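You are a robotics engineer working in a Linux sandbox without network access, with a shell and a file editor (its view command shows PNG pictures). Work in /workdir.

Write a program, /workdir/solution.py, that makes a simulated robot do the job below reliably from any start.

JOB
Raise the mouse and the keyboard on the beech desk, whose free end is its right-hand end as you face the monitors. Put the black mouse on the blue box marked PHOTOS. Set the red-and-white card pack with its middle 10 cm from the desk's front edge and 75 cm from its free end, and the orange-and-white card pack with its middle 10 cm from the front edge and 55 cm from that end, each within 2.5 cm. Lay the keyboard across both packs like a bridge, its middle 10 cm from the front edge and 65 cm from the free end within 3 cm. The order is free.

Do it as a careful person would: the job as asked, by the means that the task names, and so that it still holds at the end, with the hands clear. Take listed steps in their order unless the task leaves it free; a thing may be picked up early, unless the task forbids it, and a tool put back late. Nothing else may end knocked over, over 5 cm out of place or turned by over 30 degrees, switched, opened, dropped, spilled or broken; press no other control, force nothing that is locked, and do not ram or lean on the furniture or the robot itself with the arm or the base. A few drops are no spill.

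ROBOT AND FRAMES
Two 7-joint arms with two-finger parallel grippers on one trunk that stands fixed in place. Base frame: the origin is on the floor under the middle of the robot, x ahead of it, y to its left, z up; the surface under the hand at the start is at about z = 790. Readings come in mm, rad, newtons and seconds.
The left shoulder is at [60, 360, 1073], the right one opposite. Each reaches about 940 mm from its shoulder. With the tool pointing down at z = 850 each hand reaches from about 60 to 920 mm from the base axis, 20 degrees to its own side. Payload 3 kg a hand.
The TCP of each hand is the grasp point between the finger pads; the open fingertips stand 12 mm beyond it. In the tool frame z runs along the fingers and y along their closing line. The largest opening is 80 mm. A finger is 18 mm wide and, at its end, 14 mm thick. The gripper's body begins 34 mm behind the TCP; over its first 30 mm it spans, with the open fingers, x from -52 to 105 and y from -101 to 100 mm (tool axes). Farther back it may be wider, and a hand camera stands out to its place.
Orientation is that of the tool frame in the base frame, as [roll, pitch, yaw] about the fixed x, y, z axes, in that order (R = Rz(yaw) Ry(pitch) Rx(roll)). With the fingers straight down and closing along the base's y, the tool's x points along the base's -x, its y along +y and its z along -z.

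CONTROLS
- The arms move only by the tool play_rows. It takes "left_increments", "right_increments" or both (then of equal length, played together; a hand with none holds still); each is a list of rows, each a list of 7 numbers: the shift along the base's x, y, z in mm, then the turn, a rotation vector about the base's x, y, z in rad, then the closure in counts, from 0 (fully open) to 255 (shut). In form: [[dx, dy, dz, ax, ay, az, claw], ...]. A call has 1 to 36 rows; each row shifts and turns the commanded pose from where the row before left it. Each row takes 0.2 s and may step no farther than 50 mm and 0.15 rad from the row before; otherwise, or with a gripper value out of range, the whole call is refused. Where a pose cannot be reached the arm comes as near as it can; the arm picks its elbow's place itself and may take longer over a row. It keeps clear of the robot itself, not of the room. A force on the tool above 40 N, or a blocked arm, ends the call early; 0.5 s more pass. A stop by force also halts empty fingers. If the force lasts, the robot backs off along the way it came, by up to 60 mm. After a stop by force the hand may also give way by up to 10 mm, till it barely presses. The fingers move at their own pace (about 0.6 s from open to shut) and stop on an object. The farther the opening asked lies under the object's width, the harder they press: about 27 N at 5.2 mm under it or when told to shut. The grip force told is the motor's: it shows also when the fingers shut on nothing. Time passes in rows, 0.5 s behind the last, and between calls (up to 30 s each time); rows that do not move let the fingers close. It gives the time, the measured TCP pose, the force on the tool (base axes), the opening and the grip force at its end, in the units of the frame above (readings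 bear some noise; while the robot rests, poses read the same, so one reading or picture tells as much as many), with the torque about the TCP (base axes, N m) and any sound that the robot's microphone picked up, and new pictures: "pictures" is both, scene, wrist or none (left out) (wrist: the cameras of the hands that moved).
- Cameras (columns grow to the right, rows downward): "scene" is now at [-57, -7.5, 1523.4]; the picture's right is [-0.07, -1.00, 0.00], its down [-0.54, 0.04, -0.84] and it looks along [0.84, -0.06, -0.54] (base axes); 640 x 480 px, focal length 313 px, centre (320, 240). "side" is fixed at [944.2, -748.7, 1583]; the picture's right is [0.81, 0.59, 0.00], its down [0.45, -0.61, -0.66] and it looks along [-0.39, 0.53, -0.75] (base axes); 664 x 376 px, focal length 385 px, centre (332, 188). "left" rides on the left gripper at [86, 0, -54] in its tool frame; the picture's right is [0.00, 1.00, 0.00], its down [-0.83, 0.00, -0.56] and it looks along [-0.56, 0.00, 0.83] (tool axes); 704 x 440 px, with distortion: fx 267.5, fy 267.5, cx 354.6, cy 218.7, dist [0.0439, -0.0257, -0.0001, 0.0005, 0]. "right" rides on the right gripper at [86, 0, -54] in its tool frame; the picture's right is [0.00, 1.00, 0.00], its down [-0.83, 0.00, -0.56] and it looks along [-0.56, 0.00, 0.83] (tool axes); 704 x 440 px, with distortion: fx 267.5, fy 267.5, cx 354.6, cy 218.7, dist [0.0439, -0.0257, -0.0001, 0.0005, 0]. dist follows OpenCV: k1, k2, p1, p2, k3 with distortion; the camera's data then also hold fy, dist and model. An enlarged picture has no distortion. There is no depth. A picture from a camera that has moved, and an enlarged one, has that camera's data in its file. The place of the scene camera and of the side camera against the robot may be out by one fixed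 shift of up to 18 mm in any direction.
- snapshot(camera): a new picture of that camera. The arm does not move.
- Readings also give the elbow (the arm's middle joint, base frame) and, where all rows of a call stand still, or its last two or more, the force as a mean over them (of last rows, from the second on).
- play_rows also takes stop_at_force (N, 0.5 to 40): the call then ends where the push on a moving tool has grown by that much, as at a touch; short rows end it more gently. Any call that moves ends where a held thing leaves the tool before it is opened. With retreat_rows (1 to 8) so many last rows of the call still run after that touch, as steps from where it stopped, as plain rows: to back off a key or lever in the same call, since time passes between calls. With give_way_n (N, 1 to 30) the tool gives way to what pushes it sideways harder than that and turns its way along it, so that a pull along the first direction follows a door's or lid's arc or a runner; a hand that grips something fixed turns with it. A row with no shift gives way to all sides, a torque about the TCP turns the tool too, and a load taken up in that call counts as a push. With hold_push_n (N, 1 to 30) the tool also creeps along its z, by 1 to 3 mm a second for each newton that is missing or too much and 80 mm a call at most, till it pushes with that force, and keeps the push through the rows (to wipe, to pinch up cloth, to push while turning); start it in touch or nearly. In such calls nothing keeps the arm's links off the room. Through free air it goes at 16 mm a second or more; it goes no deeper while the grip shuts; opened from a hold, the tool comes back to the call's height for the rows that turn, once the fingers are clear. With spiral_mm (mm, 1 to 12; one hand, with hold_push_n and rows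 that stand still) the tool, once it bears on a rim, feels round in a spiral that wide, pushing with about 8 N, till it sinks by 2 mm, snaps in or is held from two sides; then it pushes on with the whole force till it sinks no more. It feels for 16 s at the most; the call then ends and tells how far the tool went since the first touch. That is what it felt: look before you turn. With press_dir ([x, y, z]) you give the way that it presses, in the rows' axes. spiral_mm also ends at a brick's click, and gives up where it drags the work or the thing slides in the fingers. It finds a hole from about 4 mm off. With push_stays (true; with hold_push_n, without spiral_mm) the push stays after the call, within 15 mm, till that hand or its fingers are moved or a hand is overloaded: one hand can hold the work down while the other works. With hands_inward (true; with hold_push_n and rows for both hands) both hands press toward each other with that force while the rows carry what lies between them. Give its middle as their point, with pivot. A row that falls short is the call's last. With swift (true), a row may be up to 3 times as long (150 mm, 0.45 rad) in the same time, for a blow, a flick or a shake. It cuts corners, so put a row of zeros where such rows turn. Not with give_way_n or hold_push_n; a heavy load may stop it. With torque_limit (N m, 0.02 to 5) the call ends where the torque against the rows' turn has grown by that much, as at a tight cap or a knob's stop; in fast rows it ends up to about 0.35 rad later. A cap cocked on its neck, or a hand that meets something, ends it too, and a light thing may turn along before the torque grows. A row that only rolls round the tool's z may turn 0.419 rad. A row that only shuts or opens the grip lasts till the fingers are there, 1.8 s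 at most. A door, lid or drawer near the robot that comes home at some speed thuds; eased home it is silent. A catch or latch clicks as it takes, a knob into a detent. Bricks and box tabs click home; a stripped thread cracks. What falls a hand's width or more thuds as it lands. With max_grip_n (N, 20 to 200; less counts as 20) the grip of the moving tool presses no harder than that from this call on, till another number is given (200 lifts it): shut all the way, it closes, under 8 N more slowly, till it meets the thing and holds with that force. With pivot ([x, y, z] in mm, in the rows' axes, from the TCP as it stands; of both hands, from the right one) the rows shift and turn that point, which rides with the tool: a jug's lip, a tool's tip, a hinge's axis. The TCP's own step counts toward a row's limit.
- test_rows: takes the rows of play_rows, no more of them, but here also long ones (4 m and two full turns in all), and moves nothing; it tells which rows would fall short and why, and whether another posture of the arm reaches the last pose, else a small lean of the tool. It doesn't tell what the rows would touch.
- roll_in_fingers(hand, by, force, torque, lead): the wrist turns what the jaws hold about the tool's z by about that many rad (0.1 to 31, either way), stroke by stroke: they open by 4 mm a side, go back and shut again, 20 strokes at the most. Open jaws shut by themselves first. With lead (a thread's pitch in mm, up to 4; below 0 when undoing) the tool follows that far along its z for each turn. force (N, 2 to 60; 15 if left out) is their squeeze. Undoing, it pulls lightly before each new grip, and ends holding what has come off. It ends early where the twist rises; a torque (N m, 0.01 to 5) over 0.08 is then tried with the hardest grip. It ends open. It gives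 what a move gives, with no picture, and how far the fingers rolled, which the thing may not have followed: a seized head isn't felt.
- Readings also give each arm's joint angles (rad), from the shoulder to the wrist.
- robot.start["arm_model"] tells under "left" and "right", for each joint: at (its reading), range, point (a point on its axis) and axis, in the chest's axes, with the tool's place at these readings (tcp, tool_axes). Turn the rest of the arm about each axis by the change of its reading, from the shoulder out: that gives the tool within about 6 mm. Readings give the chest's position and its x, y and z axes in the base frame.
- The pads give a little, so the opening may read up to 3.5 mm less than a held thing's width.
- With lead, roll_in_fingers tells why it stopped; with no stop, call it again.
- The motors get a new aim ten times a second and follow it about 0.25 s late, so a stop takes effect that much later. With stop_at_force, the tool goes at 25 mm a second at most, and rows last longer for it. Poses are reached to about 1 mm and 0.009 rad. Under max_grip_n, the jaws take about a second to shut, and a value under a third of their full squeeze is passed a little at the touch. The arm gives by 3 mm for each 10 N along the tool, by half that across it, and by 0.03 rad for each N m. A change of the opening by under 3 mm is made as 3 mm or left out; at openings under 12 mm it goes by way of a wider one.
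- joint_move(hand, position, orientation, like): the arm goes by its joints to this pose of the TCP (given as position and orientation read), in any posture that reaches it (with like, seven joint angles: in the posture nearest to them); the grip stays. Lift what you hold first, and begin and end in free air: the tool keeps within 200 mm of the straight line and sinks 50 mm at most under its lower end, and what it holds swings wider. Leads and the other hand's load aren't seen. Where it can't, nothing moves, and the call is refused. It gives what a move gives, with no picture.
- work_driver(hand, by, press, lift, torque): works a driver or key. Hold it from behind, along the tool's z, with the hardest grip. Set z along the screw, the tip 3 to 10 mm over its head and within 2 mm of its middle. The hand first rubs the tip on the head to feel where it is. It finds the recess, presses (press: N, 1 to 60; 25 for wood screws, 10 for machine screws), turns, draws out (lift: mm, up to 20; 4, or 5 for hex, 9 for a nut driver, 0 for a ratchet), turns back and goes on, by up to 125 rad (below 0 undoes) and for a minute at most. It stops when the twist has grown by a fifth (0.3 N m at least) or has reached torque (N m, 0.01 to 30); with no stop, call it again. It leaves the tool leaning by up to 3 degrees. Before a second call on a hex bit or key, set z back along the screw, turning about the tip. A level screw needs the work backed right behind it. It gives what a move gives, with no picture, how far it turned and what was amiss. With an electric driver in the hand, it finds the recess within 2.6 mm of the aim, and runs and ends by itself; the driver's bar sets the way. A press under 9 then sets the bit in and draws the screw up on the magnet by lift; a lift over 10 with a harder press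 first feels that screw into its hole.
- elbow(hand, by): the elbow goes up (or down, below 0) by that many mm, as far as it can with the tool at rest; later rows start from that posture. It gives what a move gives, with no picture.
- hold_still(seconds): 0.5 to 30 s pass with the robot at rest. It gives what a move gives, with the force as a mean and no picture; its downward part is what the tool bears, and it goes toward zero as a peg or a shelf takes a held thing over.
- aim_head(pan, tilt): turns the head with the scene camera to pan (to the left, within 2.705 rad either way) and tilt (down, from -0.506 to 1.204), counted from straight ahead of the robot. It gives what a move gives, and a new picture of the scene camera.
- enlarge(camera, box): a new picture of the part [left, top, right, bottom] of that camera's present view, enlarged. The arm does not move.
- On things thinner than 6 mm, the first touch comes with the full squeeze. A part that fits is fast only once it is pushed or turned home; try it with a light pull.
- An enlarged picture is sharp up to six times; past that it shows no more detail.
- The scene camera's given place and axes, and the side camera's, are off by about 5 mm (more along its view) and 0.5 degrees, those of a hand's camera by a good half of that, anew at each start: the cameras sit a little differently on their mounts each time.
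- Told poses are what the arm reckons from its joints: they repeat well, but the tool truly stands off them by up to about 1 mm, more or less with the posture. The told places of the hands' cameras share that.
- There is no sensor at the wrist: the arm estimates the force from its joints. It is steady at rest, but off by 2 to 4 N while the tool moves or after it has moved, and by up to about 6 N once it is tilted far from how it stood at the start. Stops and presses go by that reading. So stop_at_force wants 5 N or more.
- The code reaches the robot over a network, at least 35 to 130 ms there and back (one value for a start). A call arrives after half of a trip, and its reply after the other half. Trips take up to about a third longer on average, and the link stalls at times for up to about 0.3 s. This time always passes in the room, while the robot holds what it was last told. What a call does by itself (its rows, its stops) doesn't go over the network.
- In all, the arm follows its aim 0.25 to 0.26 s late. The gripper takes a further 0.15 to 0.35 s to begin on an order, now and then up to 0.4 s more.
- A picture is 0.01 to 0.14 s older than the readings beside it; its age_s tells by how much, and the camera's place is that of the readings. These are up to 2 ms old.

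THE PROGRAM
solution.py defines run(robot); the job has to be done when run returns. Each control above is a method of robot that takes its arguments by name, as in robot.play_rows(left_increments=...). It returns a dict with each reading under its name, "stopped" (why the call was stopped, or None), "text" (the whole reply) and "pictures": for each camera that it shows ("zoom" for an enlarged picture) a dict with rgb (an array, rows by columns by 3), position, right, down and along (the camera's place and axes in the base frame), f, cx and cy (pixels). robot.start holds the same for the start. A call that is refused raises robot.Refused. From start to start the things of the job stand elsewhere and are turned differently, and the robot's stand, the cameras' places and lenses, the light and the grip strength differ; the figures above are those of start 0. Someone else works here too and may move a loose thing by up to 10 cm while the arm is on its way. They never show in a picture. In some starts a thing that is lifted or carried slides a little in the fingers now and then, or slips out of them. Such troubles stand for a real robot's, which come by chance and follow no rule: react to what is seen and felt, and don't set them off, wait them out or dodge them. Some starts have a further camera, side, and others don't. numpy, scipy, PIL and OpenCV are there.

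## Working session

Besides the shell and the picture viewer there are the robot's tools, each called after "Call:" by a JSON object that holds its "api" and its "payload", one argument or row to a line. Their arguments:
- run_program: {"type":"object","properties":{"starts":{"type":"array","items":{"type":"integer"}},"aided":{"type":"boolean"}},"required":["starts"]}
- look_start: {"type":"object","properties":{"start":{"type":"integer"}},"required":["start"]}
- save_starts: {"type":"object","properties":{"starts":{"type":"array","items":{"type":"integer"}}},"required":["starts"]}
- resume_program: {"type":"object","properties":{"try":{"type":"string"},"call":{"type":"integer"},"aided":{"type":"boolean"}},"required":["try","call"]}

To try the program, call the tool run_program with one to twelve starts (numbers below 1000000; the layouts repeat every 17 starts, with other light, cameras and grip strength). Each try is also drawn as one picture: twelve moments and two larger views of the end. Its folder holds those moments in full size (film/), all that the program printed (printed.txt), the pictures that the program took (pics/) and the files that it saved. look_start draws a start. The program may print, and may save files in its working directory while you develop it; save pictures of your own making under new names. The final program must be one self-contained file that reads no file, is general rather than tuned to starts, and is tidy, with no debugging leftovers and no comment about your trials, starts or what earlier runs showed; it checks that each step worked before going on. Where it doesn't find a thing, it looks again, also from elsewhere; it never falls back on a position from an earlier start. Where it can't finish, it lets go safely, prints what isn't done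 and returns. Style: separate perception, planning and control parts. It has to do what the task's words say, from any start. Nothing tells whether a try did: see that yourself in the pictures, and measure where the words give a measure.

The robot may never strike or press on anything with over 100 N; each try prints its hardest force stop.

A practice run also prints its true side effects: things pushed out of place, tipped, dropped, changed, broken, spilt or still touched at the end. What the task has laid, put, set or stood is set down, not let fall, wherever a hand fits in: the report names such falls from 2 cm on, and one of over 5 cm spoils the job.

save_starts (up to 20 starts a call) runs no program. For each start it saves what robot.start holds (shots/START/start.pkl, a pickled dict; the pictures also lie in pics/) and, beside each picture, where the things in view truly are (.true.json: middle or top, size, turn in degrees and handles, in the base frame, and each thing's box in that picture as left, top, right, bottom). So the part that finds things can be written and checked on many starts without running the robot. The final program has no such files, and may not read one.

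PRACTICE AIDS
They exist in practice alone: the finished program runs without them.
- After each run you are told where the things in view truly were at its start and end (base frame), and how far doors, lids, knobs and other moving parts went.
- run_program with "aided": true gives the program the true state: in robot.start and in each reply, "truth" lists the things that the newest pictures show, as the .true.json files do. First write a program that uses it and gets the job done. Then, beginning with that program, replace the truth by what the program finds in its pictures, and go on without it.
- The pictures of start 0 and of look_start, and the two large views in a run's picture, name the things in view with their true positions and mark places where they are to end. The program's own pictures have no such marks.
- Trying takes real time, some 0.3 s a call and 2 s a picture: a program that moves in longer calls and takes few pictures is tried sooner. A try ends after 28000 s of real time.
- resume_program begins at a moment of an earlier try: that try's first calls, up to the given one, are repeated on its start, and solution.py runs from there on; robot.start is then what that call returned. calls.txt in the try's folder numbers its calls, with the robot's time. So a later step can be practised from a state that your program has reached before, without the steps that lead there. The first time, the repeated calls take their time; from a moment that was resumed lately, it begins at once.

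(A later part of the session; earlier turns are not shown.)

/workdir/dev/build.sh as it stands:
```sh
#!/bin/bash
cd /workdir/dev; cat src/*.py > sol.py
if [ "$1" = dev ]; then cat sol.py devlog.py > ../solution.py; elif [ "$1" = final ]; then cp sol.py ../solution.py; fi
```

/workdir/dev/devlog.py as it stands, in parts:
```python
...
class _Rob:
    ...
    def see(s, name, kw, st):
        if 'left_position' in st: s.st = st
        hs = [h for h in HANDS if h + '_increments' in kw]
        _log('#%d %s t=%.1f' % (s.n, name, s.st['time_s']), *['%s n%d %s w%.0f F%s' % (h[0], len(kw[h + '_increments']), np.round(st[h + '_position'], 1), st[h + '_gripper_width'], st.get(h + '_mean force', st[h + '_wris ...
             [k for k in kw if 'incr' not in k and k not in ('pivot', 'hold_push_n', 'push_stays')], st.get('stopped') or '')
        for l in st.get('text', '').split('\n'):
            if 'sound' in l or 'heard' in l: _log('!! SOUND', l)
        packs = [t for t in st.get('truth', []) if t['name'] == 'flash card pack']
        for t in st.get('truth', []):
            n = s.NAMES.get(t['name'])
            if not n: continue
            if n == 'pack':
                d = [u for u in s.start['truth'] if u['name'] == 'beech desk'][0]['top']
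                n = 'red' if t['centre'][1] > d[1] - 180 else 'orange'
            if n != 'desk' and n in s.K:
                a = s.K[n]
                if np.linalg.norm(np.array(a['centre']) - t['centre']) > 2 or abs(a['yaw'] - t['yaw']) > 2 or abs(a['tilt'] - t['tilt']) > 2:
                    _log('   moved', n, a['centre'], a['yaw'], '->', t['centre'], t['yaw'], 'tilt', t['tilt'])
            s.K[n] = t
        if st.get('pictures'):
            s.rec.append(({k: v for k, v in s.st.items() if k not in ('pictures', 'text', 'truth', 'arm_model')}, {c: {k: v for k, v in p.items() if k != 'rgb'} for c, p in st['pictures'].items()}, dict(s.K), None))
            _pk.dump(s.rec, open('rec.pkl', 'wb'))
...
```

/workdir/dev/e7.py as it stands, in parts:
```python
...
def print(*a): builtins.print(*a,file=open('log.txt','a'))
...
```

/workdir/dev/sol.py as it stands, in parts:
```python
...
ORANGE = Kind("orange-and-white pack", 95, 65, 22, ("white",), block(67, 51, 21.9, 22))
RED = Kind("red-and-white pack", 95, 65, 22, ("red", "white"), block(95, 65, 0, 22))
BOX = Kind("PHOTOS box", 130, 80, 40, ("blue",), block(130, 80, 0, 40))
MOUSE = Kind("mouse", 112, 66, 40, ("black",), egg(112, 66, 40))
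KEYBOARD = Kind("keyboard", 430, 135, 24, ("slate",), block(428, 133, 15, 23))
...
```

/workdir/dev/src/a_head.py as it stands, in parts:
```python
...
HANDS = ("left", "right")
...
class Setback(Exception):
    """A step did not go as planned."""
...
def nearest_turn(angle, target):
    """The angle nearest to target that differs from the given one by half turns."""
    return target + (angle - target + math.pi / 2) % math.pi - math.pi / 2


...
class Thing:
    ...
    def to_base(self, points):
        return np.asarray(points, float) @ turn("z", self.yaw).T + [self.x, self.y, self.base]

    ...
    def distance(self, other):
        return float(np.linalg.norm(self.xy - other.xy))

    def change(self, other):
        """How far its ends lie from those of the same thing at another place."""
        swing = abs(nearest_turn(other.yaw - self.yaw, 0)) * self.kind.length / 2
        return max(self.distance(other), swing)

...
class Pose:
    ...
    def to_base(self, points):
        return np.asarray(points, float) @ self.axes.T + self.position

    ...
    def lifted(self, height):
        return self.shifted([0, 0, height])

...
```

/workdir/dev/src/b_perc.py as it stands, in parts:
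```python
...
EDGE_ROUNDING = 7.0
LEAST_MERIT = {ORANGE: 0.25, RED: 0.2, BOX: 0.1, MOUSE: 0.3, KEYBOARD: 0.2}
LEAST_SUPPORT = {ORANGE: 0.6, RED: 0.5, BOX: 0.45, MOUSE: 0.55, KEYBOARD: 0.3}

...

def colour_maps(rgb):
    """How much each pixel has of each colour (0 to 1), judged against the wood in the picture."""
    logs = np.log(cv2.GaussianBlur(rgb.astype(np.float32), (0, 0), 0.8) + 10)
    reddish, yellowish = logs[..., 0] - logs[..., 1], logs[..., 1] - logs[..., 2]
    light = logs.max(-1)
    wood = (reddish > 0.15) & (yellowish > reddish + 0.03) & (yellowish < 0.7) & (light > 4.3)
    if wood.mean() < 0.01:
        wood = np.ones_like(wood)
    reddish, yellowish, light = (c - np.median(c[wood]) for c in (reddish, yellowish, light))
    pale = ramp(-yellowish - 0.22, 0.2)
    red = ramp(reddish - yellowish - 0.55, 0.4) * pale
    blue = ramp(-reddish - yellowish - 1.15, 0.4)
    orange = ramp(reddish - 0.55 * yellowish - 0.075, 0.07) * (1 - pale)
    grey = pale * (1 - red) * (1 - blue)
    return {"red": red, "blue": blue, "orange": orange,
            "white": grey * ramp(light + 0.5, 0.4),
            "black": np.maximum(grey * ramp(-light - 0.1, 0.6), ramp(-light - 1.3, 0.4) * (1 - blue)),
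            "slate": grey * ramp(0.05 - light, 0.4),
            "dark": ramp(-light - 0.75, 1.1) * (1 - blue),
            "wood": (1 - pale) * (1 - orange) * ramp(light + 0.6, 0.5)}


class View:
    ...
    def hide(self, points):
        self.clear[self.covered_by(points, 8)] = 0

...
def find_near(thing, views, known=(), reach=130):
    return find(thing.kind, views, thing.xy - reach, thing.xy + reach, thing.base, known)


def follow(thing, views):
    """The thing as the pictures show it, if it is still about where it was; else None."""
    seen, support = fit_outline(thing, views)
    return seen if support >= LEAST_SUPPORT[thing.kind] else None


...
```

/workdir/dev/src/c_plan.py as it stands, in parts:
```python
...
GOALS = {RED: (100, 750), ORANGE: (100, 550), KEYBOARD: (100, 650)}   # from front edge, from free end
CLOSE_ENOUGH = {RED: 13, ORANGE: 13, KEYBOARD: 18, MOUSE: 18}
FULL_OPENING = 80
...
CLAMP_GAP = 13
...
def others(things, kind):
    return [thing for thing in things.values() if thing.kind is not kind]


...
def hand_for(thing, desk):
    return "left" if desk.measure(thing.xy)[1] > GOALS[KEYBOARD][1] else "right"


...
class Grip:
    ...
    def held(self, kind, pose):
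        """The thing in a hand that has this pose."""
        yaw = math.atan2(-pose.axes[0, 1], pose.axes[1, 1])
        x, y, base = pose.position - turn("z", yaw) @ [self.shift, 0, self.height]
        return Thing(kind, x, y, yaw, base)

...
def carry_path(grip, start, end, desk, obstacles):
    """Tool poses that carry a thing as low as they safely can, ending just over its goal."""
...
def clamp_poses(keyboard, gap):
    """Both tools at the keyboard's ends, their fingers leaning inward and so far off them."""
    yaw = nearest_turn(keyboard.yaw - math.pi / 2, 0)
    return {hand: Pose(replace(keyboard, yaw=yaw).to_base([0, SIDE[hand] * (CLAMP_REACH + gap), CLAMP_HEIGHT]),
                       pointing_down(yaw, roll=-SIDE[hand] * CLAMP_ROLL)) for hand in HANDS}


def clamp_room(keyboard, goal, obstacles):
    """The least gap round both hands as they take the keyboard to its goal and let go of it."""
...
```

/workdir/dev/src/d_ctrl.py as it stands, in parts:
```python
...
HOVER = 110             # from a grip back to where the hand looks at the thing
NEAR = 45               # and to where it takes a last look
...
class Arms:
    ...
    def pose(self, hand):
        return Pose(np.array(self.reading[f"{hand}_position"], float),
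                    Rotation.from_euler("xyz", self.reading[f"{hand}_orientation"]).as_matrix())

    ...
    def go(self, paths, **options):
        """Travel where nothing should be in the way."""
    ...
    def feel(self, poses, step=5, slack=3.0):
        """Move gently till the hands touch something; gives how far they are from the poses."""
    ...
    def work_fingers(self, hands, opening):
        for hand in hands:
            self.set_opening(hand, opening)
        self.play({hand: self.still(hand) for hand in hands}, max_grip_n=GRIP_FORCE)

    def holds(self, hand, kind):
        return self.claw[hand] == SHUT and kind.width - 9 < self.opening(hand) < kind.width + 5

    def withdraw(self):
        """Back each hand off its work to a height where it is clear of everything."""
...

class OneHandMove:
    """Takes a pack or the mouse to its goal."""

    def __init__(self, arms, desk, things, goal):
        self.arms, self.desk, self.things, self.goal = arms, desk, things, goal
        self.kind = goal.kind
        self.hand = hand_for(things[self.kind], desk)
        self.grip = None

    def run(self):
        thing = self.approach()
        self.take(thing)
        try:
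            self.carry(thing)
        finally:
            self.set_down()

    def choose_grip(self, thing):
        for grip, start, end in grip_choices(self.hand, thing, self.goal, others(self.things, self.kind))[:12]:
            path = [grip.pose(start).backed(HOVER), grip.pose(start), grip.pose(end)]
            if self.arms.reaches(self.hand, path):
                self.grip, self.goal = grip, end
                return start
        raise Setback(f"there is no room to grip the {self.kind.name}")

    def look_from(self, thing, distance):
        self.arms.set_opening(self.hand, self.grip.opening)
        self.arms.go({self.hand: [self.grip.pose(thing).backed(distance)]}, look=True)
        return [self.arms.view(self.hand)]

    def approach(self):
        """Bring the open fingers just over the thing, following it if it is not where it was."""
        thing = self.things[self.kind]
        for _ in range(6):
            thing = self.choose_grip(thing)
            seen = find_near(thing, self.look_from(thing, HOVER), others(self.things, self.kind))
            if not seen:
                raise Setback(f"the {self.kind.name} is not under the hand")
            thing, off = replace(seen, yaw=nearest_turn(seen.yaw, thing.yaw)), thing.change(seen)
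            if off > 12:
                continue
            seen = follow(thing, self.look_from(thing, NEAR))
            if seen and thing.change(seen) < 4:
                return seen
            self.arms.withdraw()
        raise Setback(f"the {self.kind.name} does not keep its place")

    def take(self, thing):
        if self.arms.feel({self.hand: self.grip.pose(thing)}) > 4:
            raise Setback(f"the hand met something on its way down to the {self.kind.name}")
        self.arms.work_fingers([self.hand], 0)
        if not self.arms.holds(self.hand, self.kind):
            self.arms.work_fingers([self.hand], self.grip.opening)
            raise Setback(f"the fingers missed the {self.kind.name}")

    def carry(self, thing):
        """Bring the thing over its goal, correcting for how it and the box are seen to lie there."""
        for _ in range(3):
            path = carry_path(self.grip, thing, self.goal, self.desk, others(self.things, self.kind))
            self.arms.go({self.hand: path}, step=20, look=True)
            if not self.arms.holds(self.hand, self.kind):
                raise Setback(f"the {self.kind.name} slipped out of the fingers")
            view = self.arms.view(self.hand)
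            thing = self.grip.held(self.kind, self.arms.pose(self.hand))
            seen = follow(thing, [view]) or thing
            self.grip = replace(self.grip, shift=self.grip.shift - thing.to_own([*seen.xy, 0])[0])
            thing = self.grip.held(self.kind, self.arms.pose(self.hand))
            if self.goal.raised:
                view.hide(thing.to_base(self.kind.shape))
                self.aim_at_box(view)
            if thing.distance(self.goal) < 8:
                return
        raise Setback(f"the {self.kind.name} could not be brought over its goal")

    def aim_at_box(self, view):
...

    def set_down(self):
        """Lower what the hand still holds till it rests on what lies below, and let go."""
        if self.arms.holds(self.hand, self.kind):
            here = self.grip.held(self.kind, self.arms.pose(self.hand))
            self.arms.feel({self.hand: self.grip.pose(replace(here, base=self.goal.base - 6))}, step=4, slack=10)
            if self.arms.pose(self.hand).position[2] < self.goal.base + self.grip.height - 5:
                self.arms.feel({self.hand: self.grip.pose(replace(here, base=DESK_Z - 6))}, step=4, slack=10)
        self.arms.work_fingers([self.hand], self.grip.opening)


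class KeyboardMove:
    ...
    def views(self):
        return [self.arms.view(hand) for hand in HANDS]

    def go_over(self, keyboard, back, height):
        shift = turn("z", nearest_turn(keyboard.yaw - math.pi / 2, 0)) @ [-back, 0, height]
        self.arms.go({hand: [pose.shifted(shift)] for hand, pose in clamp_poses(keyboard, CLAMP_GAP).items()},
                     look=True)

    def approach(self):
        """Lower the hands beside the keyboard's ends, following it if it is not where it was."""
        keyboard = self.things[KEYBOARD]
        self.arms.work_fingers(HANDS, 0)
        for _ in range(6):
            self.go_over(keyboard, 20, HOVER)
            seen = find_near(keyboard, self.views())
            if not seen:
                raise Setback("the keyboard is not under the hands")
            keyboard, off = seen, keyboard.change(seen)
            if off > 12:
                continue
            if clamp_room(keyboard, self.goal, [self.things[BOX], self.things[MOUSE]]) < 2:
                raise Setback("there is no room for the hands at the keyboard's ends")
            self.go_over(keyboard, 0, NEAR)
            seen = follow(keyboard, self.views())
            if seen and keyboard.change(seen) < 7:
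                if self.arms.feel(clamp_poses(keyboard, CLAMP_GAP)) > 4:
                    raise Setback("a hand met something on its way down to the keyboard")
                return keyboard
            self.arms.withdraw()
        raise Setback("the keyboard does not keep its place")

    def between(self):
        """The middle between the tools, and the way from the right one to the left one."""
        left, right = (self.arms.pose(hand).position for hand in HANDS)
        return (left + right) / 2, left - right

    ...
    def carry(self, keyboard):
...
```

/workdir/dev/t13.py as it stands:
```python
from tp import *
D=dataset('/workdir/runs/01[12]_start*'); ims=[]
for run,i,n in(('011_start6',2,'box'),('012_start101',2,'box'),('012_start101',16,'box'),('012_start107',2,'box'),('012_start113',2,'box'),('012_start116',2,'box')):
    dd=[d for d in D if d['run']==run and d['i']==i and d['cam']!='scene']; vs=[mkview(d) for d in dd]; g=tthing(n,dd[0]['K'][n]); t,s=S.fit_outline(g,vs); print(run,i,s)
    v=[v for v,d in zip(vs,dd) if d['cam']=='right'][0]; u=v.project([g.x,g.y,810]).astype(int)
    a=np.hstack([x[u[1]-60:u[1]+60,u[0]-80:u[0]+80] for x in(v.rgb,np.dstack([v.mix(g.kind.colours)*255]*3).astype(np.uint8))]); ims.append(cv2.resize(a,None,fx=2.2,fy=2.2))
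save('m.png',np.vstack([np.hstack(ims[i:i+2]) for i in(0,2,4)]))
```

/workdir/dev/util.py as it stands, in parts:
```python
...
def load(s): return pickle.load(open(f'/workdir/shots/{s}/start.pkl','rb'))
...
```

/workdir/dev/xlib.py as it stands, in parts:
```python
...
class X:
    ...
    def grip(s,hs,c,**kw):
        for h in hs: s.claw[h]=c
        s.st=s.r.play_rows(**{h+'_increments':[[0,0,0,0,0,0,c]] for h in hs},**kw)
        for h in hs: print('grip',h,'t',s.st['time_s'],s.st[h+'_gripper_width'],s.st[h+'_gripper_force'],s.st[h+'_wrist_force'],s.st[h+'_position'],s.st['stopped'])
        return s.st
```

View /workdir/pics/m.png

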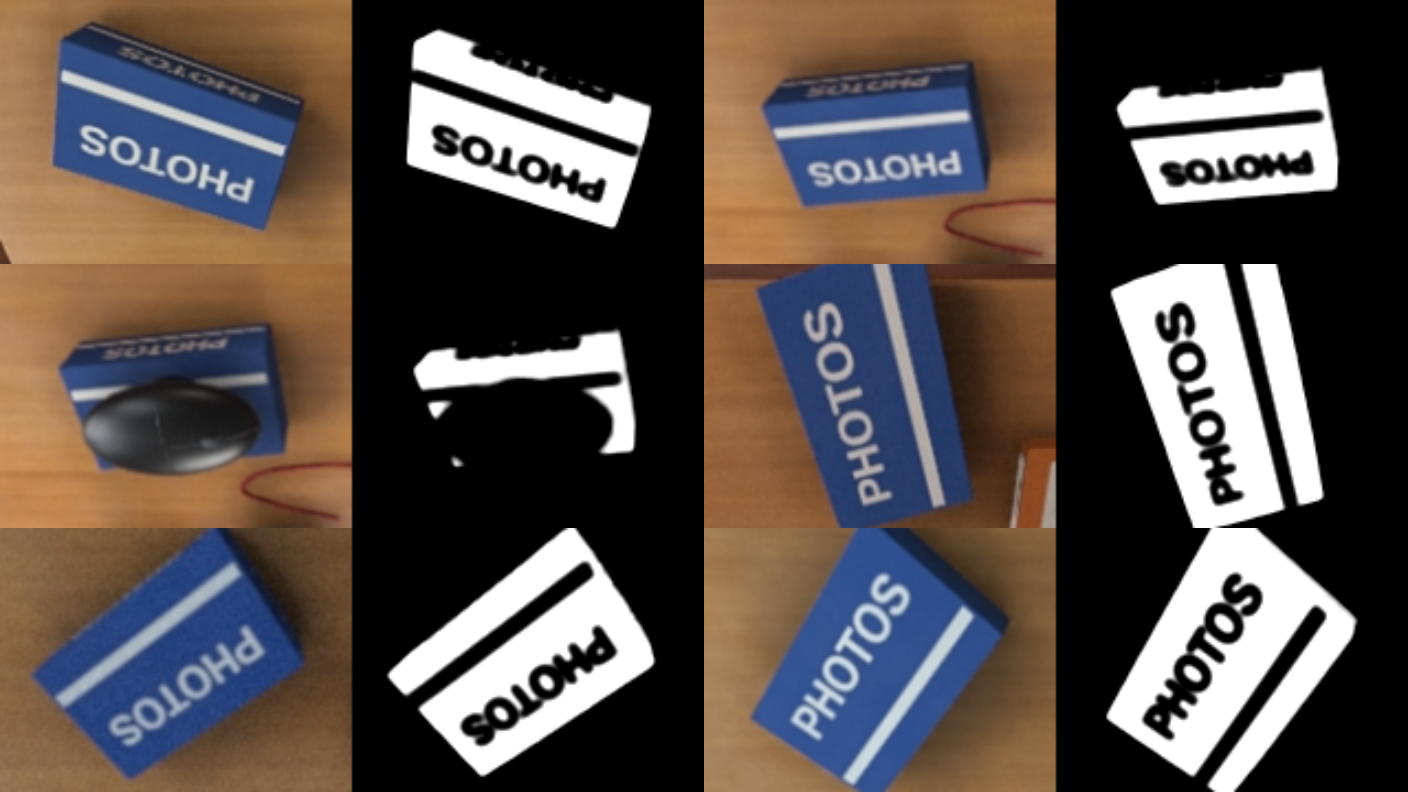

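```bash
cd /workdir/dev && python - <<'E'
import re
def sub(f,a,b):
    s=open(f).read(); assert s.count(a)==1,(f,a,s.count(a)); open(f,'w').write(s.replace(a,b))
P='src/b_perc.py'; C='src/d_ctrl.py'; L='src/c_plan.py'
sub(P,'''def colour_maps(rgb):''','''def filled(mask):
    """The patches of a mask, grown a little and filled out to their convex hulls."""
    grown = cv2.dilate(mask.astype(np.uint8), np.ones((9, 9), np.uint8))
    for rim in cv2.findContours(grown, cv2.RETR_EXTERNAL, cv2.CHAIN_APPROX_SIMPLE)[0]:
        cv2.fillConvexPoly(grown, cv2.convexHull(rim), 1)
    return grown


def colour_maps(rgb):''')
sub(P,'''    return {"red": red, "blue": blue, "orange": orange,
''','''    return {"red": red, "orange": orange,
            "blue": pale * filled(blue > 0.9),
''')
sub(P,'LEAST_MERIT = {ORANGE: 0.25, RED: 0.2, BOX: 0.1, MOUSE: 0.3, KEYBOARD: 0.2}','LEAST_MERIT = {ORANGE: 0.2, RED: 0.25, BOX: 0.2, MOUSE: 0.4, KEYBOARD: 0.45}')
E
./build.sh; python t13.py; python t11.py '/workdir/runs/01[12]_start*'
```

```text
011_start6 2 0.9841724351175662
012_start101 2 0.9918704182202751
012_start101 16 0.757470119861272
012_start107 2 0.9934287421129926
012_start113 2 0.9155979693967642
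012_start116 2 0.9840236691691859
weak 011_start1 23 box at set-down 0.99 [0.   0.38]
weak 011_start6 14 box at set-down 0.95 [0.   0.21]
weak 012_start101 6 orange held 0.49 [nan nan]
weak 012_start101 14 box at set-down 0.98 [0.  0.3]
weak 012_start101 15 box at set-down 0.98 [0.   0.16]
weak 012_start102 14 box at set-down 0.98 [0.   0.39]
weak 012_start107 23 box at set-down 0.98 [0.   0.36]
weak 012_start113 14 box at set-down 0.87 [0.   0.25]
weak 012_start116 14 box at set-down 0.97 [0.   0.16]
box at set-down       8 mean [0.3 0.8 0. ] max [3.  4.8 0.6] sup>=0.87 wrong<=0.03 | merit>=0.00 false<=0.39
box survey            8 mean [-0.4 -0.2  0.1] max [2.8 2.4 1.8] sup>=0.71 wrong<=0.02 | merit>=0.68 false<=0.00
box survey under      7 mean [-1.3  0.2 -0.2] max [4.5 2.4 1.2] sup>=0.83 wrong<=0.07 | merit>=nan false<=nan
desk1                 8 mean [-3.5  0.2  0. ] max [8.5 5.  0.2] sup>=1.00 wrong<=0.00 | merit>=1.00 false<=0.00
desk2                 8 mean [-0.2 -0.8  0. ] max [4.4 6.  0.4] sup>=1.00 wrong<=0.00 | merit>=1.00 false<=0.00
keyboard hover        6 mean [1.1 0.1 0.1] max [2.5 0.8 0.7] sup>=0.90 wrong<=0.01 | merit>=0.80 false<=0.01
keyboard near         6 mean [1.5 0.7 0.2] max [2.7 1.5 0.7] sup>=0.85 wrong<=0.13 | merit>=nan false<=nan
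keyboard survey       8 mean [-1.1 -0.8  0.3] max [3.9 2.8 0.5] sup>=0.84 wrong<=0.04 | merit>=0.79 false<=0.13
keyboard survey up    4 mean [-0.6 -0.8  0.1] max [1.5 1.5 0.8] sup>=0.81 wrong<=0.03 | merit>=0.76 false<=0.35
mouse held           10 mean [ 3.4 -0.1  3.8] max [14.4 10.9 31.1] sup>=0.57 wrong<=0.77 | merit>=nan false<=nan
mouse hover           9 mean [ 2.8 -0.4 -0.1] max [5.8 1.1 1. ] sup>=0.88 wrong<=0.26 | merit>=0.60 false<=0.29
mouse near            9 mean [ 3.3 -0.6 -0.8] max [6.6 2.  9.9] sup>=0.77 wrong<=0.52 | merit>=nan false<=nan
mouse survey         10 mean [ 1.7 -0.3 -0.8] max [7.6 3.6 3.8] sup>=0.70 wrong<=0.31 | merit>=0.56 false<=0.19
mouse survey up       7 mean [-0.1 -0.2  0.1] max [3.7 3.  1.7] sup>=0.83 wrong<=0.59 | merit>=0.65 false<=0.34
orange held           7 mean [ 0.2  2.3 -0.2] max [2.1 7.6 0.9] sup>=0.49 wrong<=0.54 | merit>=nan false<=nan
orange hover          7 mean [-0.   1.3  0. ] max [1.  4.6 0.3] sup>=1.00 wrong<=0.64 | merit>=0.71 false<=0.00
orange near           7 mean [-0.   1.8  0. ] max [0.5 5.6 0.3] sup>=0.94 wrong<=0.67 | merit>=nan false<=nan
orange survey        15 mean [ 0.3  0.1 -0.1] max [3.9 4.2 1.4] sup>=0.59 wrong<=0.52 | merit>=0.33 false<=0.00
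red held              7 mean [-0.5 -1.9  0.9] max [1.5 4.3 1.6] sup>=0.57 wrong<=0.18 | merit>=nan false<=nan
red hover             7 mean [-0.  -1.9 -0. ] max [1.1 4.6 0.2] sup>=0.99 wrong<=0.11 | merit>=0.68 false<=0.00
red near              7 mean [-0.  -2.2 -0.2] max [0.3 4.8 0.9] sup>=0.81 wrong<=0.12 | merit>=nan false<=nan
red survey           15 mean [ 1.1 -0.9 -0. ] max [3.9 3.9 0.9] sup>=0.91 wrong<=0.04 | merit>=0.58 false<=0.00
```

View /workdir/pics/m.png

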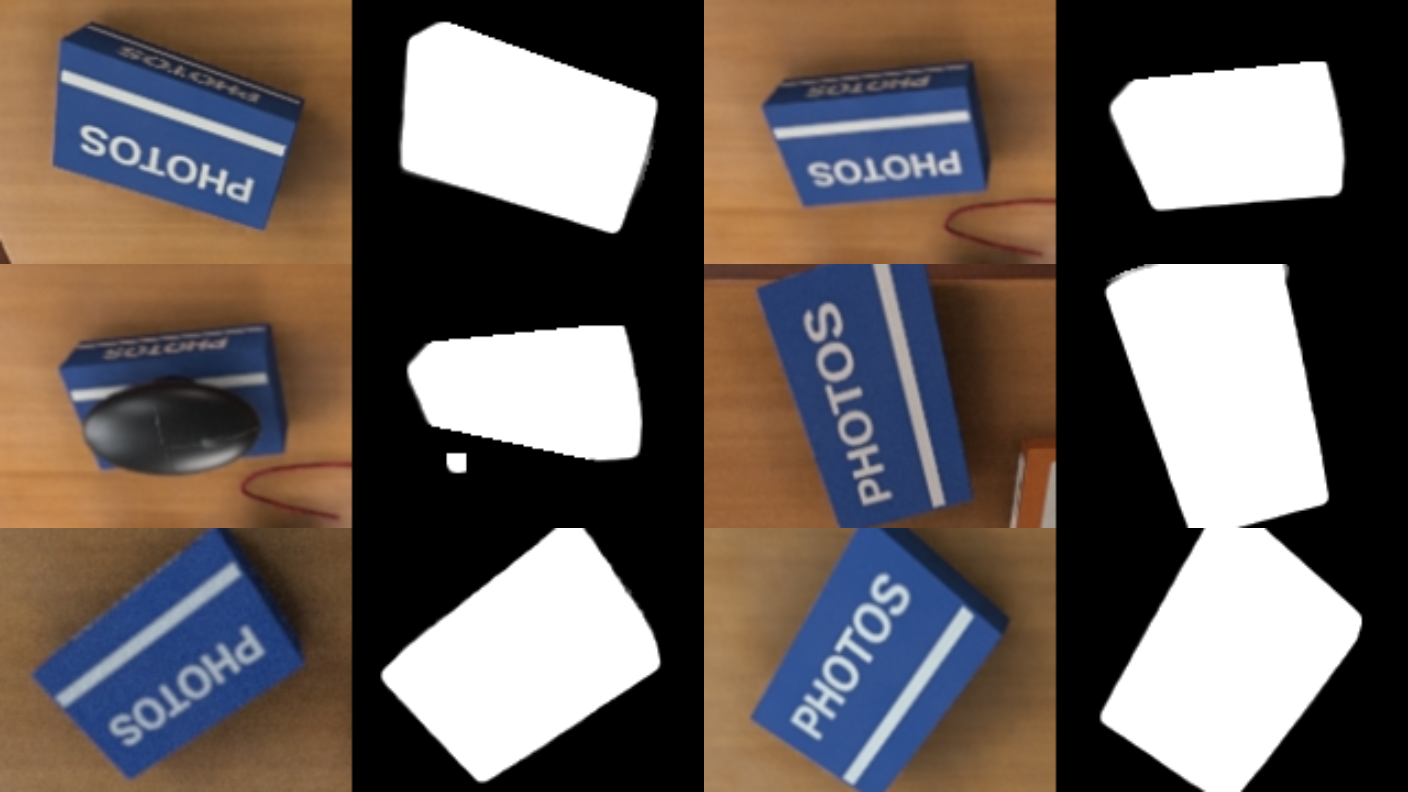

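```bash
cd /workdir/dev && ls /workdir/shots | head -30 | tr '\n' ' '; cat > t14.py <<'E'
from util import *
for s in range(17):
    T={}
    for f in glob.glob(f'/workdir/shots/{s}/pics/*.true.json'):
        for t in json.load(open(f))['things']: T[(t['name'],tuple(t.get('centre',t.get('top'))))]=t
    d=[t for t in T.values() if t['name']=='beech desk'][0]['top']; o=np.array([d[0]-350,d[1]-830])
    print(s,o,*['%s(%d,%d,%d)'%(t['name'].split()[-1][:4],*(np.array(t['centre'][:2])-o),t['yaw']) for t in sorted(T.values(),key=lambda t:t['name']) if t['name'] in('computer mouse','photo box','keyboard','flash card pack')])
E
python t14.py
```

```text
0 1 10 11 12 13 14 15 16 2 3 4 5 6 7 8 9 0 [ 560. -610.] mous(298,376,87) pack(91,941,0) pack(90,400,0) keyb(260,650,-90) box(93,97,115)
1 [ 510. -660.] mous(320,375,-100) pack(110,950,0) pack(90,400,0) keyb(260,650,-90) box(103,298,-178)
2 [ 560. -660.] mous(320,375,-100) pack(120,964,0) pack(95,419,0) keyb(260,650,-90) box(87,210,-92)
3 [ 510. -560.] mous(320,375,-100) pack(110,950,0) pack(125,402,0) keyb(260,650,-90) box(144,216,-49)
4 [ 510. -660.] mous(320,375,-100) pack(119,969,0) pack(106,386,0) keyb(260,650,-90) box(143,88,-87)
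5 [ 510. -560.] mous(320,375,-100) pack(98,948,0) pack(112,420,0) keyb(260,650,-90) box(52,285,-164)
6 [ 510. -560.] mous(320,375,-100) pack(110,950,0) pack(75,408,0) keyb(260,650,-90) box(122,163,-111)
7 [ 560. -660.] mous(320,375,-100) pack(96,952,0) pack(74,404,0) keyb(260,650,-90) box(52,228,90)
8 [ 510. -660.] mous(320,375,-100) pack(100,969,0) pack(129,413,0) keyb(260,650,-90) box(142,232,-104)
9 [ 510. -660.] mous(320,375,-100) pack(111,933,0) pack(98,417,0) keyb(275,651,-90) box(173,68,-81)
10 [ 510. -560.] mous(320,375,-100) pack(110,950,0) pack(95,385,0) keyb(260,650,-90) box(174,109,73)
11 [ 510. -560.] mous(320,375,-100) pack(98,941,0) pack(119,386,0) keyb(260,650,-90) box(88,223,-56)
12 [ 560. -660.] mous(320,375,-100) pack(92,948,0) pack(90,400,0) keyb(260,650,-90) box(114,150,-118)
13 [ 510. -660.] mous(320,375,-100) pack(114,940,0) pack(126,407,0) keyb(260,650,-90) box(102,141,-96)
14 [ 560. -560.] mous(320,375,-100) pack(110,950,0) pack(90,400,0) keyb(258,658,-90) box(71,178,139)
15 [ 510. -610.] mous(320,375,-100) pack(97,974,0) pack(83,389,0) keyb(240,654,-90) box(35,129,95)
16 [ 510. -560.] mous(320,375,-100) pack(127,947,0) pack(104,418,0) keyb(260,650,-90) box(183,188,-84)
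```

```bash
cd /workdir/dev && cat > sub.py <<'E'
H='src/a_head.py'; P='src/b_perc.py'; L='src/c_plan.py'; C='src/d_ctrl.py'
def sub(f,a,b):
    s=open(f).read(); assert s.count(a)==1,(f,a,s.count(a)); open(f,'w').write(s.replace(a,b))
def between(f,a,b,new):
    s=open(f).read(); assert s.count(a)==1,(f,a,s.count(a)); i=s.index(a); j=s.index(b,i); open(f,'w').write(s[:i]+new+s[j:])
E
python - <<'E'
from sub import *
sub(P,'LEAST_SUPPORT = {ORANGE: 0.6, RED: 0.5, BOX: 0.45, MOUSE: 0.55, KEYBOARD: 0.3}','LEAST_SUPPORT = {ORANGE: 0.75, RED: 0.55, BOX: 0.45, MOUSE: 0.62, KEYBOARD: 0.5}')
sub(L,'{RED: 13, ORANGE: 13, KEYBOARD: 18, MOUSE: 18}','{RED: 11, ORANGE: 11, KEYBOARD: 15, MOUSE: 16}')
between(C,'class OneHandMove:','    def choose_grip','''class OneHandMove:
    """Takes a pack or the mouse to its goal."""

    def __init__(self, arms, desk, things, goal):
        self.arms, self.desk, self.things, self.goal = arms, desk, things, goal
        self.kind = goal.kind
        self.hand = hand_for(things[self.kind], desk)
        self.grip = None

    def run(self):
        thing = self.approach()
        self.take(thing)
        try:
            self.carry(thing)
        finally:
            self.set_down()

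''')
between(C,'''    def approach(self):
        """Bring the open fingers''','    def take(','''    def approach(self):
        """Bring the open fingers just over the thing, following it if it is not where it was."""
        thing, doubted = self.things[self.kind], False
        for _ in range(6):
            thing = self.choose_grip(thing)
            seen = find_near(thing, self.look_from(thing, HOVER), others(self.things, self.kind))
            if not seen:
                raise Setback(f"the {self.kind.name} is not under the hand")
            thing, moved = replace(seen, yaw=nearest_turn(seen.yaw, thing.yaw)), thing.change(seen) > 12
            if not moved:
                seen = follow(thing, self.look_from(thing, NEAR))
                if seen and thing.change(seen) < 5:
                    return seen
                if doubted:
                    return thing
                self.arms.withdraw()
            doubted = not moved
        raise Setback(f"the {self.kind.name} does not keep its place")

''')
between(C,'''    def carry(self, thing):''','    def set_down(','''    def carry(self, thing):
        """Bring the thing over its goal, or back again if the box that it is to lie on has gone."""
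        path = carry_path(self.grip, thing, self.goal, self.desk, others(self.things, self.kind))
        self.arms.go({self.hand: path}, step=20, look=self.goal.raised)
        if not self.arms.holds(self.hand, self.kind):
            raise Setback(f"the {self.kind.name} slipped out of the fingers")
        if self.goal.raised and not self.box_below():
            height = path[-1].position[2]
            self.arms.go({self.hand: [pose.lifted(height - pose.position[2]) for pose in path[::-1]]}, step=20)
            self.goal = thing
            raise Setback("the box is not where it was")

    def box_below(self):
        view = self.arms.view(self.hand)
        view.hide(self.grip.held(self.kind, self.arms.pose(self.hand)).to_base(self.kind.shape))
        box = follow(self.things[BOX], [view])
        return box and box.distance(self.goal) < 12

''')
between(C,'''        keyboard = self.things[KEYBOARD]
        self.arms.work_fingers(HANDS, 0)''','    def between(','''        keyboard, doubted = self.things[KEYBOARD], False
        self.arms.work_fingers(HANDS, 0)
        for _ in range(6):
            self.go_over(keyboard, 20, HOVER)
            seen = find_near(keyboard, self.views())
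            if not seen:
                raise Setback("the keyboard is not under the hands")
            keyboard, moved = seen, keyboard.change(seen) > 12
            if not moved:
                if clamp_room(keyboard, self.goal, [self.things[BOX], self.things[MOUSE]]) < 2:
                    raise Setback("there is no room for the hands at the keyboard's ends")
                self.go_over(keyboard, 0, NEAR)
                seen = follow(keyboard, self.views())
                if doubted or (seen and keyboard.change(seen) < 7):
                    if self.arms.feel(clamp_poses(keyboard, CLAMP_GAP)) > 4:
                        raise Setback("a hand met something on its way down to the keyboard")
                    return keyboard
                self.arms.withdraw()
            doubted = not moved
        raise Setback("the keyboard does not keep its place")

''')
E
sed -i "s/n = 'red' if t\['centre'\]\[1\] > d\[1\] - 180 else 'orange'/n = 'red' if t['centre'][1] > d[1] - 830 + 650 else 'orange'/" devlog.py; grep -n "'red' if" devlog.py; grep -n "desk" /workdir/runs/012_start100/log.txt | head -5; ./build.sh dev; python -c "import ast;ast.parse(open('/workdir/solution.py').read())"
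```

```text
31:                n = 'red' if t['centre'][1] > d[1] - 830 + 650 else 'orange'
3:   find_desk 505.0 -427.0 -0.0 true [ 510. -610.]
7:   find_desk 508.0 -424.0 -0.0 true [ 510. -610.]
```

Call:
{"api": "run_program", "payload": {
  "starts": [117,118,119,120,121,122,123,124,125,126,127,128],
  "aided": true
}}

```text
start 117: the program ran to its end; ended at 118 s after 45 calls; force stops 0; side effects: none; picture: runs/013_start117/film.png
truly, at the start (base frame, mm): computer mouse middle [830.0, -235.0, 810.0], turned -100.0 degrees; photo box middle [545.0, -481.0, 810.0], turned 95.0 degrees; flash card pack middle [607.0, 364.0, 801.0], turned 0.0 degrees; beech desk top [860.0, 220.0, 790.0], turned -90.0 degrees; flash card pack middle [593.0, -221.0, 801.0], turned 0.0 degrees; keyboard middle [750.0, 44.0, 803.0], turned -90.0 degrees; keyboard space key middle [707.0, 134.0, 818.0], slid to -0.0 (shut 0.0, open 2.0); keyboard key b middle [733.0, 140.0, 818.0], slid to -0.0 (shut 0.0, open 2.0); keyboard key v middle [733.0, 159.0, 818.0], slid to -0.0 (shut 0.0, open 2.0); keyboard key n middle [733.0, 120.0, 818.0], slid to -0.0 (shut 0.0, open 2.0); keyboard key c middle [733.0, 179.0, 818.0], slid to -0.0 (shut 0.0, open 2.0); keyboard key m middle [733.0, 101.0, 818.0], slid to -0.0 (shut 0.0, open 2.0); keyboard key x middle [733.0, 198.0, 817.0], slid to -0.0 (shut 0.0, open 2.0); keyboard key y middle [733.0, 218.0, 817.0], slid to -0.0 (shut 0.0, open 2.0); keyboard key g middle [755.0, 147.0, 818.0], slid to -0.0 (shut 0.0, open 2.0); keyboard key h middle [755.0, 127.0, 818.0], slid to -0.0 (shut 0.0, open 2.0)
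truly, at the end (base frame, mm): computer mouse middle [543.0, -485.0, 850.0], turned 8.0 degrees; photo box middle [545.0, -481.0, 810.0], turned 95.0 degrees; flash card pack middle [610.0, 138.0, 801.0], turned 0.0 degrees; beech desk top [860.0, 220.0, 790.0], turned -90.0 degrees; flash card pack middle [609.0, -66.0, 801.0], turned 0.0 degrees; keyboard middle [608.0, 37.0, 823.0], turned -90.0 degrees; keyboard key y middle [592.0, 211.0, 839.0], slid to -0.0 (shut 0.0, open 2.0); keyboard key a middle [614.0, 218.0, 839.0], slid to -0.0 (shut 0.0, open 2.0); keyboard key q middle [637.0, 225.0, 839.0], slid to -0.0 (shut 0.0, open 2.0); keyboard key x middle [592.0, 192.0, 839.0], slid to -0.0 (shut 0.0, open 2.0); keyboard key s middle [614.0, 199.0, 839.0], slid to -0.0 (shut 0.0, open 2.0); keyboard key w middle [637.0, 206.0, 839.0], slid to -0.0 (shut 0.0, open 2.0); keyboard key one middle [659.0, 232.0, 839.0], slid to -0.0 (shut 0.0, open 2.0); keyboard key d middle [614.0, 179.0, 839.0], slid to -0.0 (shut 0.0, open 2.0); keyboard key c middle [591.0, 172.0, 839.0], slid to -0.0 (shut 0.0, open 2.0); keyboard key two middle [659.0, 212.0, 839.0], slid to -0.0 (shut 0.0, open 2.0)
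truly, parts that move: keyboard space key slides from 0 (shut) to 2 (open) mm: -0 at the start, -0 to -0 on the way, -0 at the end; keyboard key b slides from 0 (shut) to 2 (open) mm: -0 at the start, -0 to -0 on the way, -0 at the end; keyboard key v slides from 0 (shut) to 2 (open) mm: -0 at the start, -0 to -0 on the way, -0 at the end; keyboard key n slides from 0 (shut) to 2 (open) mm: -0 at the start, -0 to -0 on the way, -0 at the end; keyboard key c slides from 0 (shut) to 2 (open) mm: -0 at the start, -0 to -0 on the way, -0 at the end; keyboard key m slides from 0 (shut) to 2 (open) mm: -0 at the start, -0 to -0 on the way, -0 at the end; keyboard key x slides from 0 (shut) to 2 (open) mm: -0 at the start, -0 to -0 on the way, -0 at the end; keyboard key y slides from 0 (shut) to 2 (open) mm: -0 at the start, -0 to -0 on the way, -0 at the end
Done: the mouse and the keyboard are raised.

start 118: the program ran to its end; ended at 110 s after 45 calls; force stops 0; side effects: none; picture: runs/013_start118/film.png
truly, at the start (base frame, mm): computer mouse middle [830.0, -185.0, 810.0], turned -100.0 degrees; photo box middle [693.0, -372.0, 810.0], turned -84.0 degrees; flash card pack middle [637.0, 387.0, 801.0], turned 0.0 degrees; beech desk top [860.0, 270.0, 790.0], turned -90.0 degrees; flash card pack middle [614.0, -142.0, 801.0], turned 0.0 degrees; keyboard middle [770.0, 90.0, 803.0], turned -90.0 degrees; keyboard minus key middle [736.0, -85.0, 820.0], slid to -0.0 (shut 0.0, open 2.0); audio lead middle [776.0, -251.0, 792.0]; keyboard space key middle [727.0, 180.0, 818.0], slid to -0.0 (shut 0.0, open 2.0); keyboard key y middle [753.0, 264.0, 817.0], slid to -0.0 (shut 0.0, open 2.0); keyboard key x middle [753.0, 245.0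, 818.0], slid to -0.0 (shut 0.0, open 2.0); keyboard key c middle [753.0, 225.0, 818.0], slid to -0.0 (shut 0.0, open 2.0); keyboard key v middle [753.0, 206.0, 818.0], slid to -0.0 (shut 0.0, open 2.0); keyboard right key middle [764.0, -85.0, 820.0], slid to -0.0 (shut 0.0, open 2.0); keyboard key b middle [753.0, 186.0, 818.0], slid to -0.0 (shut 0.0, open 2.0); keyboard key n middle [753.0, 167.0, 818.0], slid to -0.0 (shut 0.0, open 2.0)
truly, at the end (base frame, mm): computer mouse middle [692.0, -377.0, 850.0], turned 6.0 degrees; photo box middle [693.0, -372.0, 810.0], turned -84.0 degrees; flash card pack middle [608.0, 189.0, 801.0], turned 0.0 degrees; beech desk top [860.0, 270.0, 790.0], turned -90.0 degrees; flash card pack middle [607.0, -10.0, 801.0], turned 0.0 degrees; keyboard middle [609.0, 90.0, 823.0], turned -91.0 degrees; keyboard key y middle [594.0, 264.0, 839.0], slid to -0.0 (shut 0.0, open 2.0); keyboard key a middle [617.0, 271.0, 839.0], slid to -0.0 (shut 0.0, open 2.0); keyboard key q middle [639.0, 277.0, 839.0], slid to -0.0 (shut 0.0, open 2.0); keyboard key x middle [594.0, 245.0, 839.0], slid to -0.0 (shut 0.0, open 2.0); keyboard key s middle [616.0, 251.0, 839.0], slid to -0.0 (shut 0.0, open 2.0); keyboard key w middle [639.0, 258.0, 839.0], slid to -0.0 (shut 0.0, open 2.0); keyboard key one middle [662.0, 284.0, 839.0], slid to -0.0 (shut 0.0, open 2.0); keyboard key c middle [593.0, 225.0, 839.0], slid to -0.0 (shut 0.0, open 2.0); keyboard key d middle [616.0, 232.0, 839.0], slid to -0.0 (shut 0.0, open 2.0); keyboard key two middle [662.0, 265.0, 839.0], slid to -0.0 (shut 0.0, open 2.0)
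truly, parts that move: keyboard minus key slides from 0 (shut) to 2 (open) mm: -0 at the start, -0 to -0 on the way, -0 at the end; keyboard space key slides from 0 (shut) to 2 (open) mm: -0 at the start, -0 to -0 on the way, -0 at the end; keyboard key y slides from 0 (shut) to 2 (open) mm: -0 at the start, -0 to -0 on the way, -0 at the end; keyboard key x slides from 0 (shut) to 2 (open) mm: -0 at the start, -0 to -0 on the way, -0 at the end; keyboard key c slides from 0 (shut) to 2 (open) mm: -0 at the start, -0 to -0 on the way, -0 at the end; keyboard key v slides from 0 (shut) to 2 (open) mm: -0 at the start, -0 to -0 on the way, -0 at the end; keyboard right key slides from 0 (shut) to 2 (open) mm: -0 at the start, -0 to -0 on the way, -0 at the end; keyboard key b slides from 0 (shut) to 2 (open) mm: -0 at the start, -0 to -0 on the way, -0 at the end
Done: the mouse and the keyboard are raised.

start 119: the program ran to its end; ended at 119 s after 51 calls; force stops 0; side effects: none; picture: runs/013_start119/film.png
truly, at the start (base frame, mm): computer mouse middle [858.0, -234.0, 810.0], turned 87.0 degrees; photo box middle [653.0, -513.0, 810.0], turned 115.0 degrees; flash card pack middle [651.0, 331.0, 801.0], turned 0.0 degrees; beech desk top [910.0, 220.0, 790.0], turned -90.0 degrees; flash card pack middle [650.0, -210.0, 801.0], turned 0.0 degrees; keyboard middle [820.0, 40.0, 803.0], turned -90.0 degrees; keyboard key y middle [803.0, 214.0, 817.0], slid to -0.0 (shut 0.0, open 2.0); keyboard space key middle [777.0, 130.0, 818.0], slid to -0.0 (shut 0.0, open 2.0); keyboard key x middle [803.0, 195.0, 818.0], slid to -0.0 (shut 0.0, open 2.0); keyboard key c middle [803.0, 175.0, 818.0], slid to -0.0 (shut 0.0, open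 2.0); keyboard key v middle [803.0, 156.0, 818.0], slid to -0.0 (shut 0.0, open 2.0); keyboard key a middle [825.0, 221.0, 817.0], slid to -0.0 (shut 0.0, open 2.0); keyboard key b middle [803.0, 136.0, 818.0], slid to -0.0 (shut 0.0, open 2.0); keyboard key s middle [825.0, 202.0, 817.0], slid to -0.0 (shut 0.0, open 2.0); keyboard key d middle [825.0, 182.0, 818.0], slid to -0.0 (shut 0.0, open 2.0); keyboard key n middle [803.0, 117.0, 818.0], slid to -0.0 (shut 0.0, open 2.0)
truly, at the end (base frame, mm): computer mouse middle [657.0, -518.0, 850.0], turned -155.0 degrees; photo box middle [653.0, -513.0, 810.0], turned 115.0 degrees; flash card pack middle [662.0, 140.0, 801.0], turned 0.0 degrees; beech desk top [910.0, 220.0, 790.0], turned -90.0 degrees; flash card pack middle [662.0, -63.0, 801.0], turned 0.0 degrees; keyboard middle [659.0, 39.0, 823.0], turned -91.0 degrees; keyboard key y middle [644.0, 214.0, 839.0], slid to -0.0 (shut 0.0, open 2.0); keyboard key a middle [667.0, 220.0, 839.0], slid to -0.0 (shut 0.0, open 2.0); keyboard key q middle [689.0, 227.0, 839.0], slid to -0.0 (shut 0.0, open 2.0); keyboard key x middle [644.0, 194.0, 839.0], slid to -0.0 (shut 0.0, open 2.0); keyboard key s middle [666.0, 201.0, 839.0], slid to -0.0 (shut 0.0, open 2.0); keyboard key w middle [689.0, 207.0, 839.0], slid to -0.0 (shut 0.0, open 2.0); keyboard key one middle [712.0, 233.0, 839.0], slid to -0.0 (shut 0.0, open 2.0); keyboard key d middle [666.0, 181.0, 839.0], slid to -0.0 (shut 0.0, open 2.0); keyboard key c middle [643.0, 175.0, 839.0], slid to -0.0 (shut 0.0, open 2.0); keyboard key two middle [711.0, 214.0, 839.0], slid to -0.0 (shut 0.0, open 2.0)
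truly, parts that move: keyboard key y slides from 0 (shut) to 2 (open) mm: -0 at the start, -0 to -0 on the way, -0 at the end; keyboard space key slides from 0 (shut) to 2 (open) mm: -0 at the start, -0 to -0 on the way, -0 at the end; keyboard key x slides from 0 (shut) to 2 (open) mm: -0 at the start, -0 to -0 on the way, -0 at the end; keyboard key c slides from 0 (shut) to 2 (open) mm: -0 at the start, -0 to -0 on the way, -0 at the end; keyboard key v slides from 0 (shut) to 2 (open) mm: -0 at the start, -0 to -0 on the way, -0 at the end; keyboard key a slides from 0 (shut) to 2 (open) mm: -0 at the start, -0 to -0 on the way, -0 at the end; keyboard key b slides from 0 (shut) to 2 (open) mm: -0 at the start, -0 to -0 on the way, -0 at the end; keyboard key s slides from 0 (shut) to 2 (open) mm: -0 at the start, -0 to -0 on the way, -0 at the end
Done: the mouse and the keyboard are raised.

start 120: the program ran to its end; ended at 132 s after 55 calls; force stops 0; side effects: none; picture: runs/013_start120/film.png
truly, at the start (base frame, mm): computer mouse middle [830.0, -285.0, 810.0], turned -100.0 degrees; photo box middle [613.0, -362.0, 810.0], turned -178.0 degrees; flash card pack middle [620.0, 290.0, 801.0], turned 0.0 degrees; beech desk top [860.0, 170.0, 790.0], turned -90.0 degrees; flash card pack middle [600.0, -260.0, 801.0], turned 0.0 degrees; keyboard middle [770.0, -10.0, 803.0], turned -90.0 degrees; keyboard minus key middle [736.0, -185.0, 820.0], slid to -0.0 (shut 0.0, open 2.0); keyboard key y middle [753.0, 164.0, 817.0], slid to -0.0 (shut 0.0, open 2.0); keyboard key x middle [753.0, 145.0, 818.0], slid to -0.0 (shut 0.0, open 2.0); keyboard key c middle [753.0, 125.0, 818.0], slid to -0.0 (shut 0.0, open 2.0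); keyboard key a middle [775.0, 171.0, 817.0], slid to -0.0 (shut 0.0, open 2.0); keyboard space key middle [727.0, 80.0, 818.0], slid to -0.0 (shut 0.0, open 2.0); keyboard key s middle [775.0, 152.0, 817.0], slid to -0.0 (shut 0.0, open 2.0); keyboard right key middle [764.0, -185.0, 820.0], slid to -0.0 (shut 0.0, open 2.0); keyboard key v middle [753.0, 106.0, 818.0], slid to -0.0 (shut 0.0, open 2.0); keyboard key d middle [775.0, 132.0, 818.0], slid to -0.0 (shut 0.0, open 2.0)
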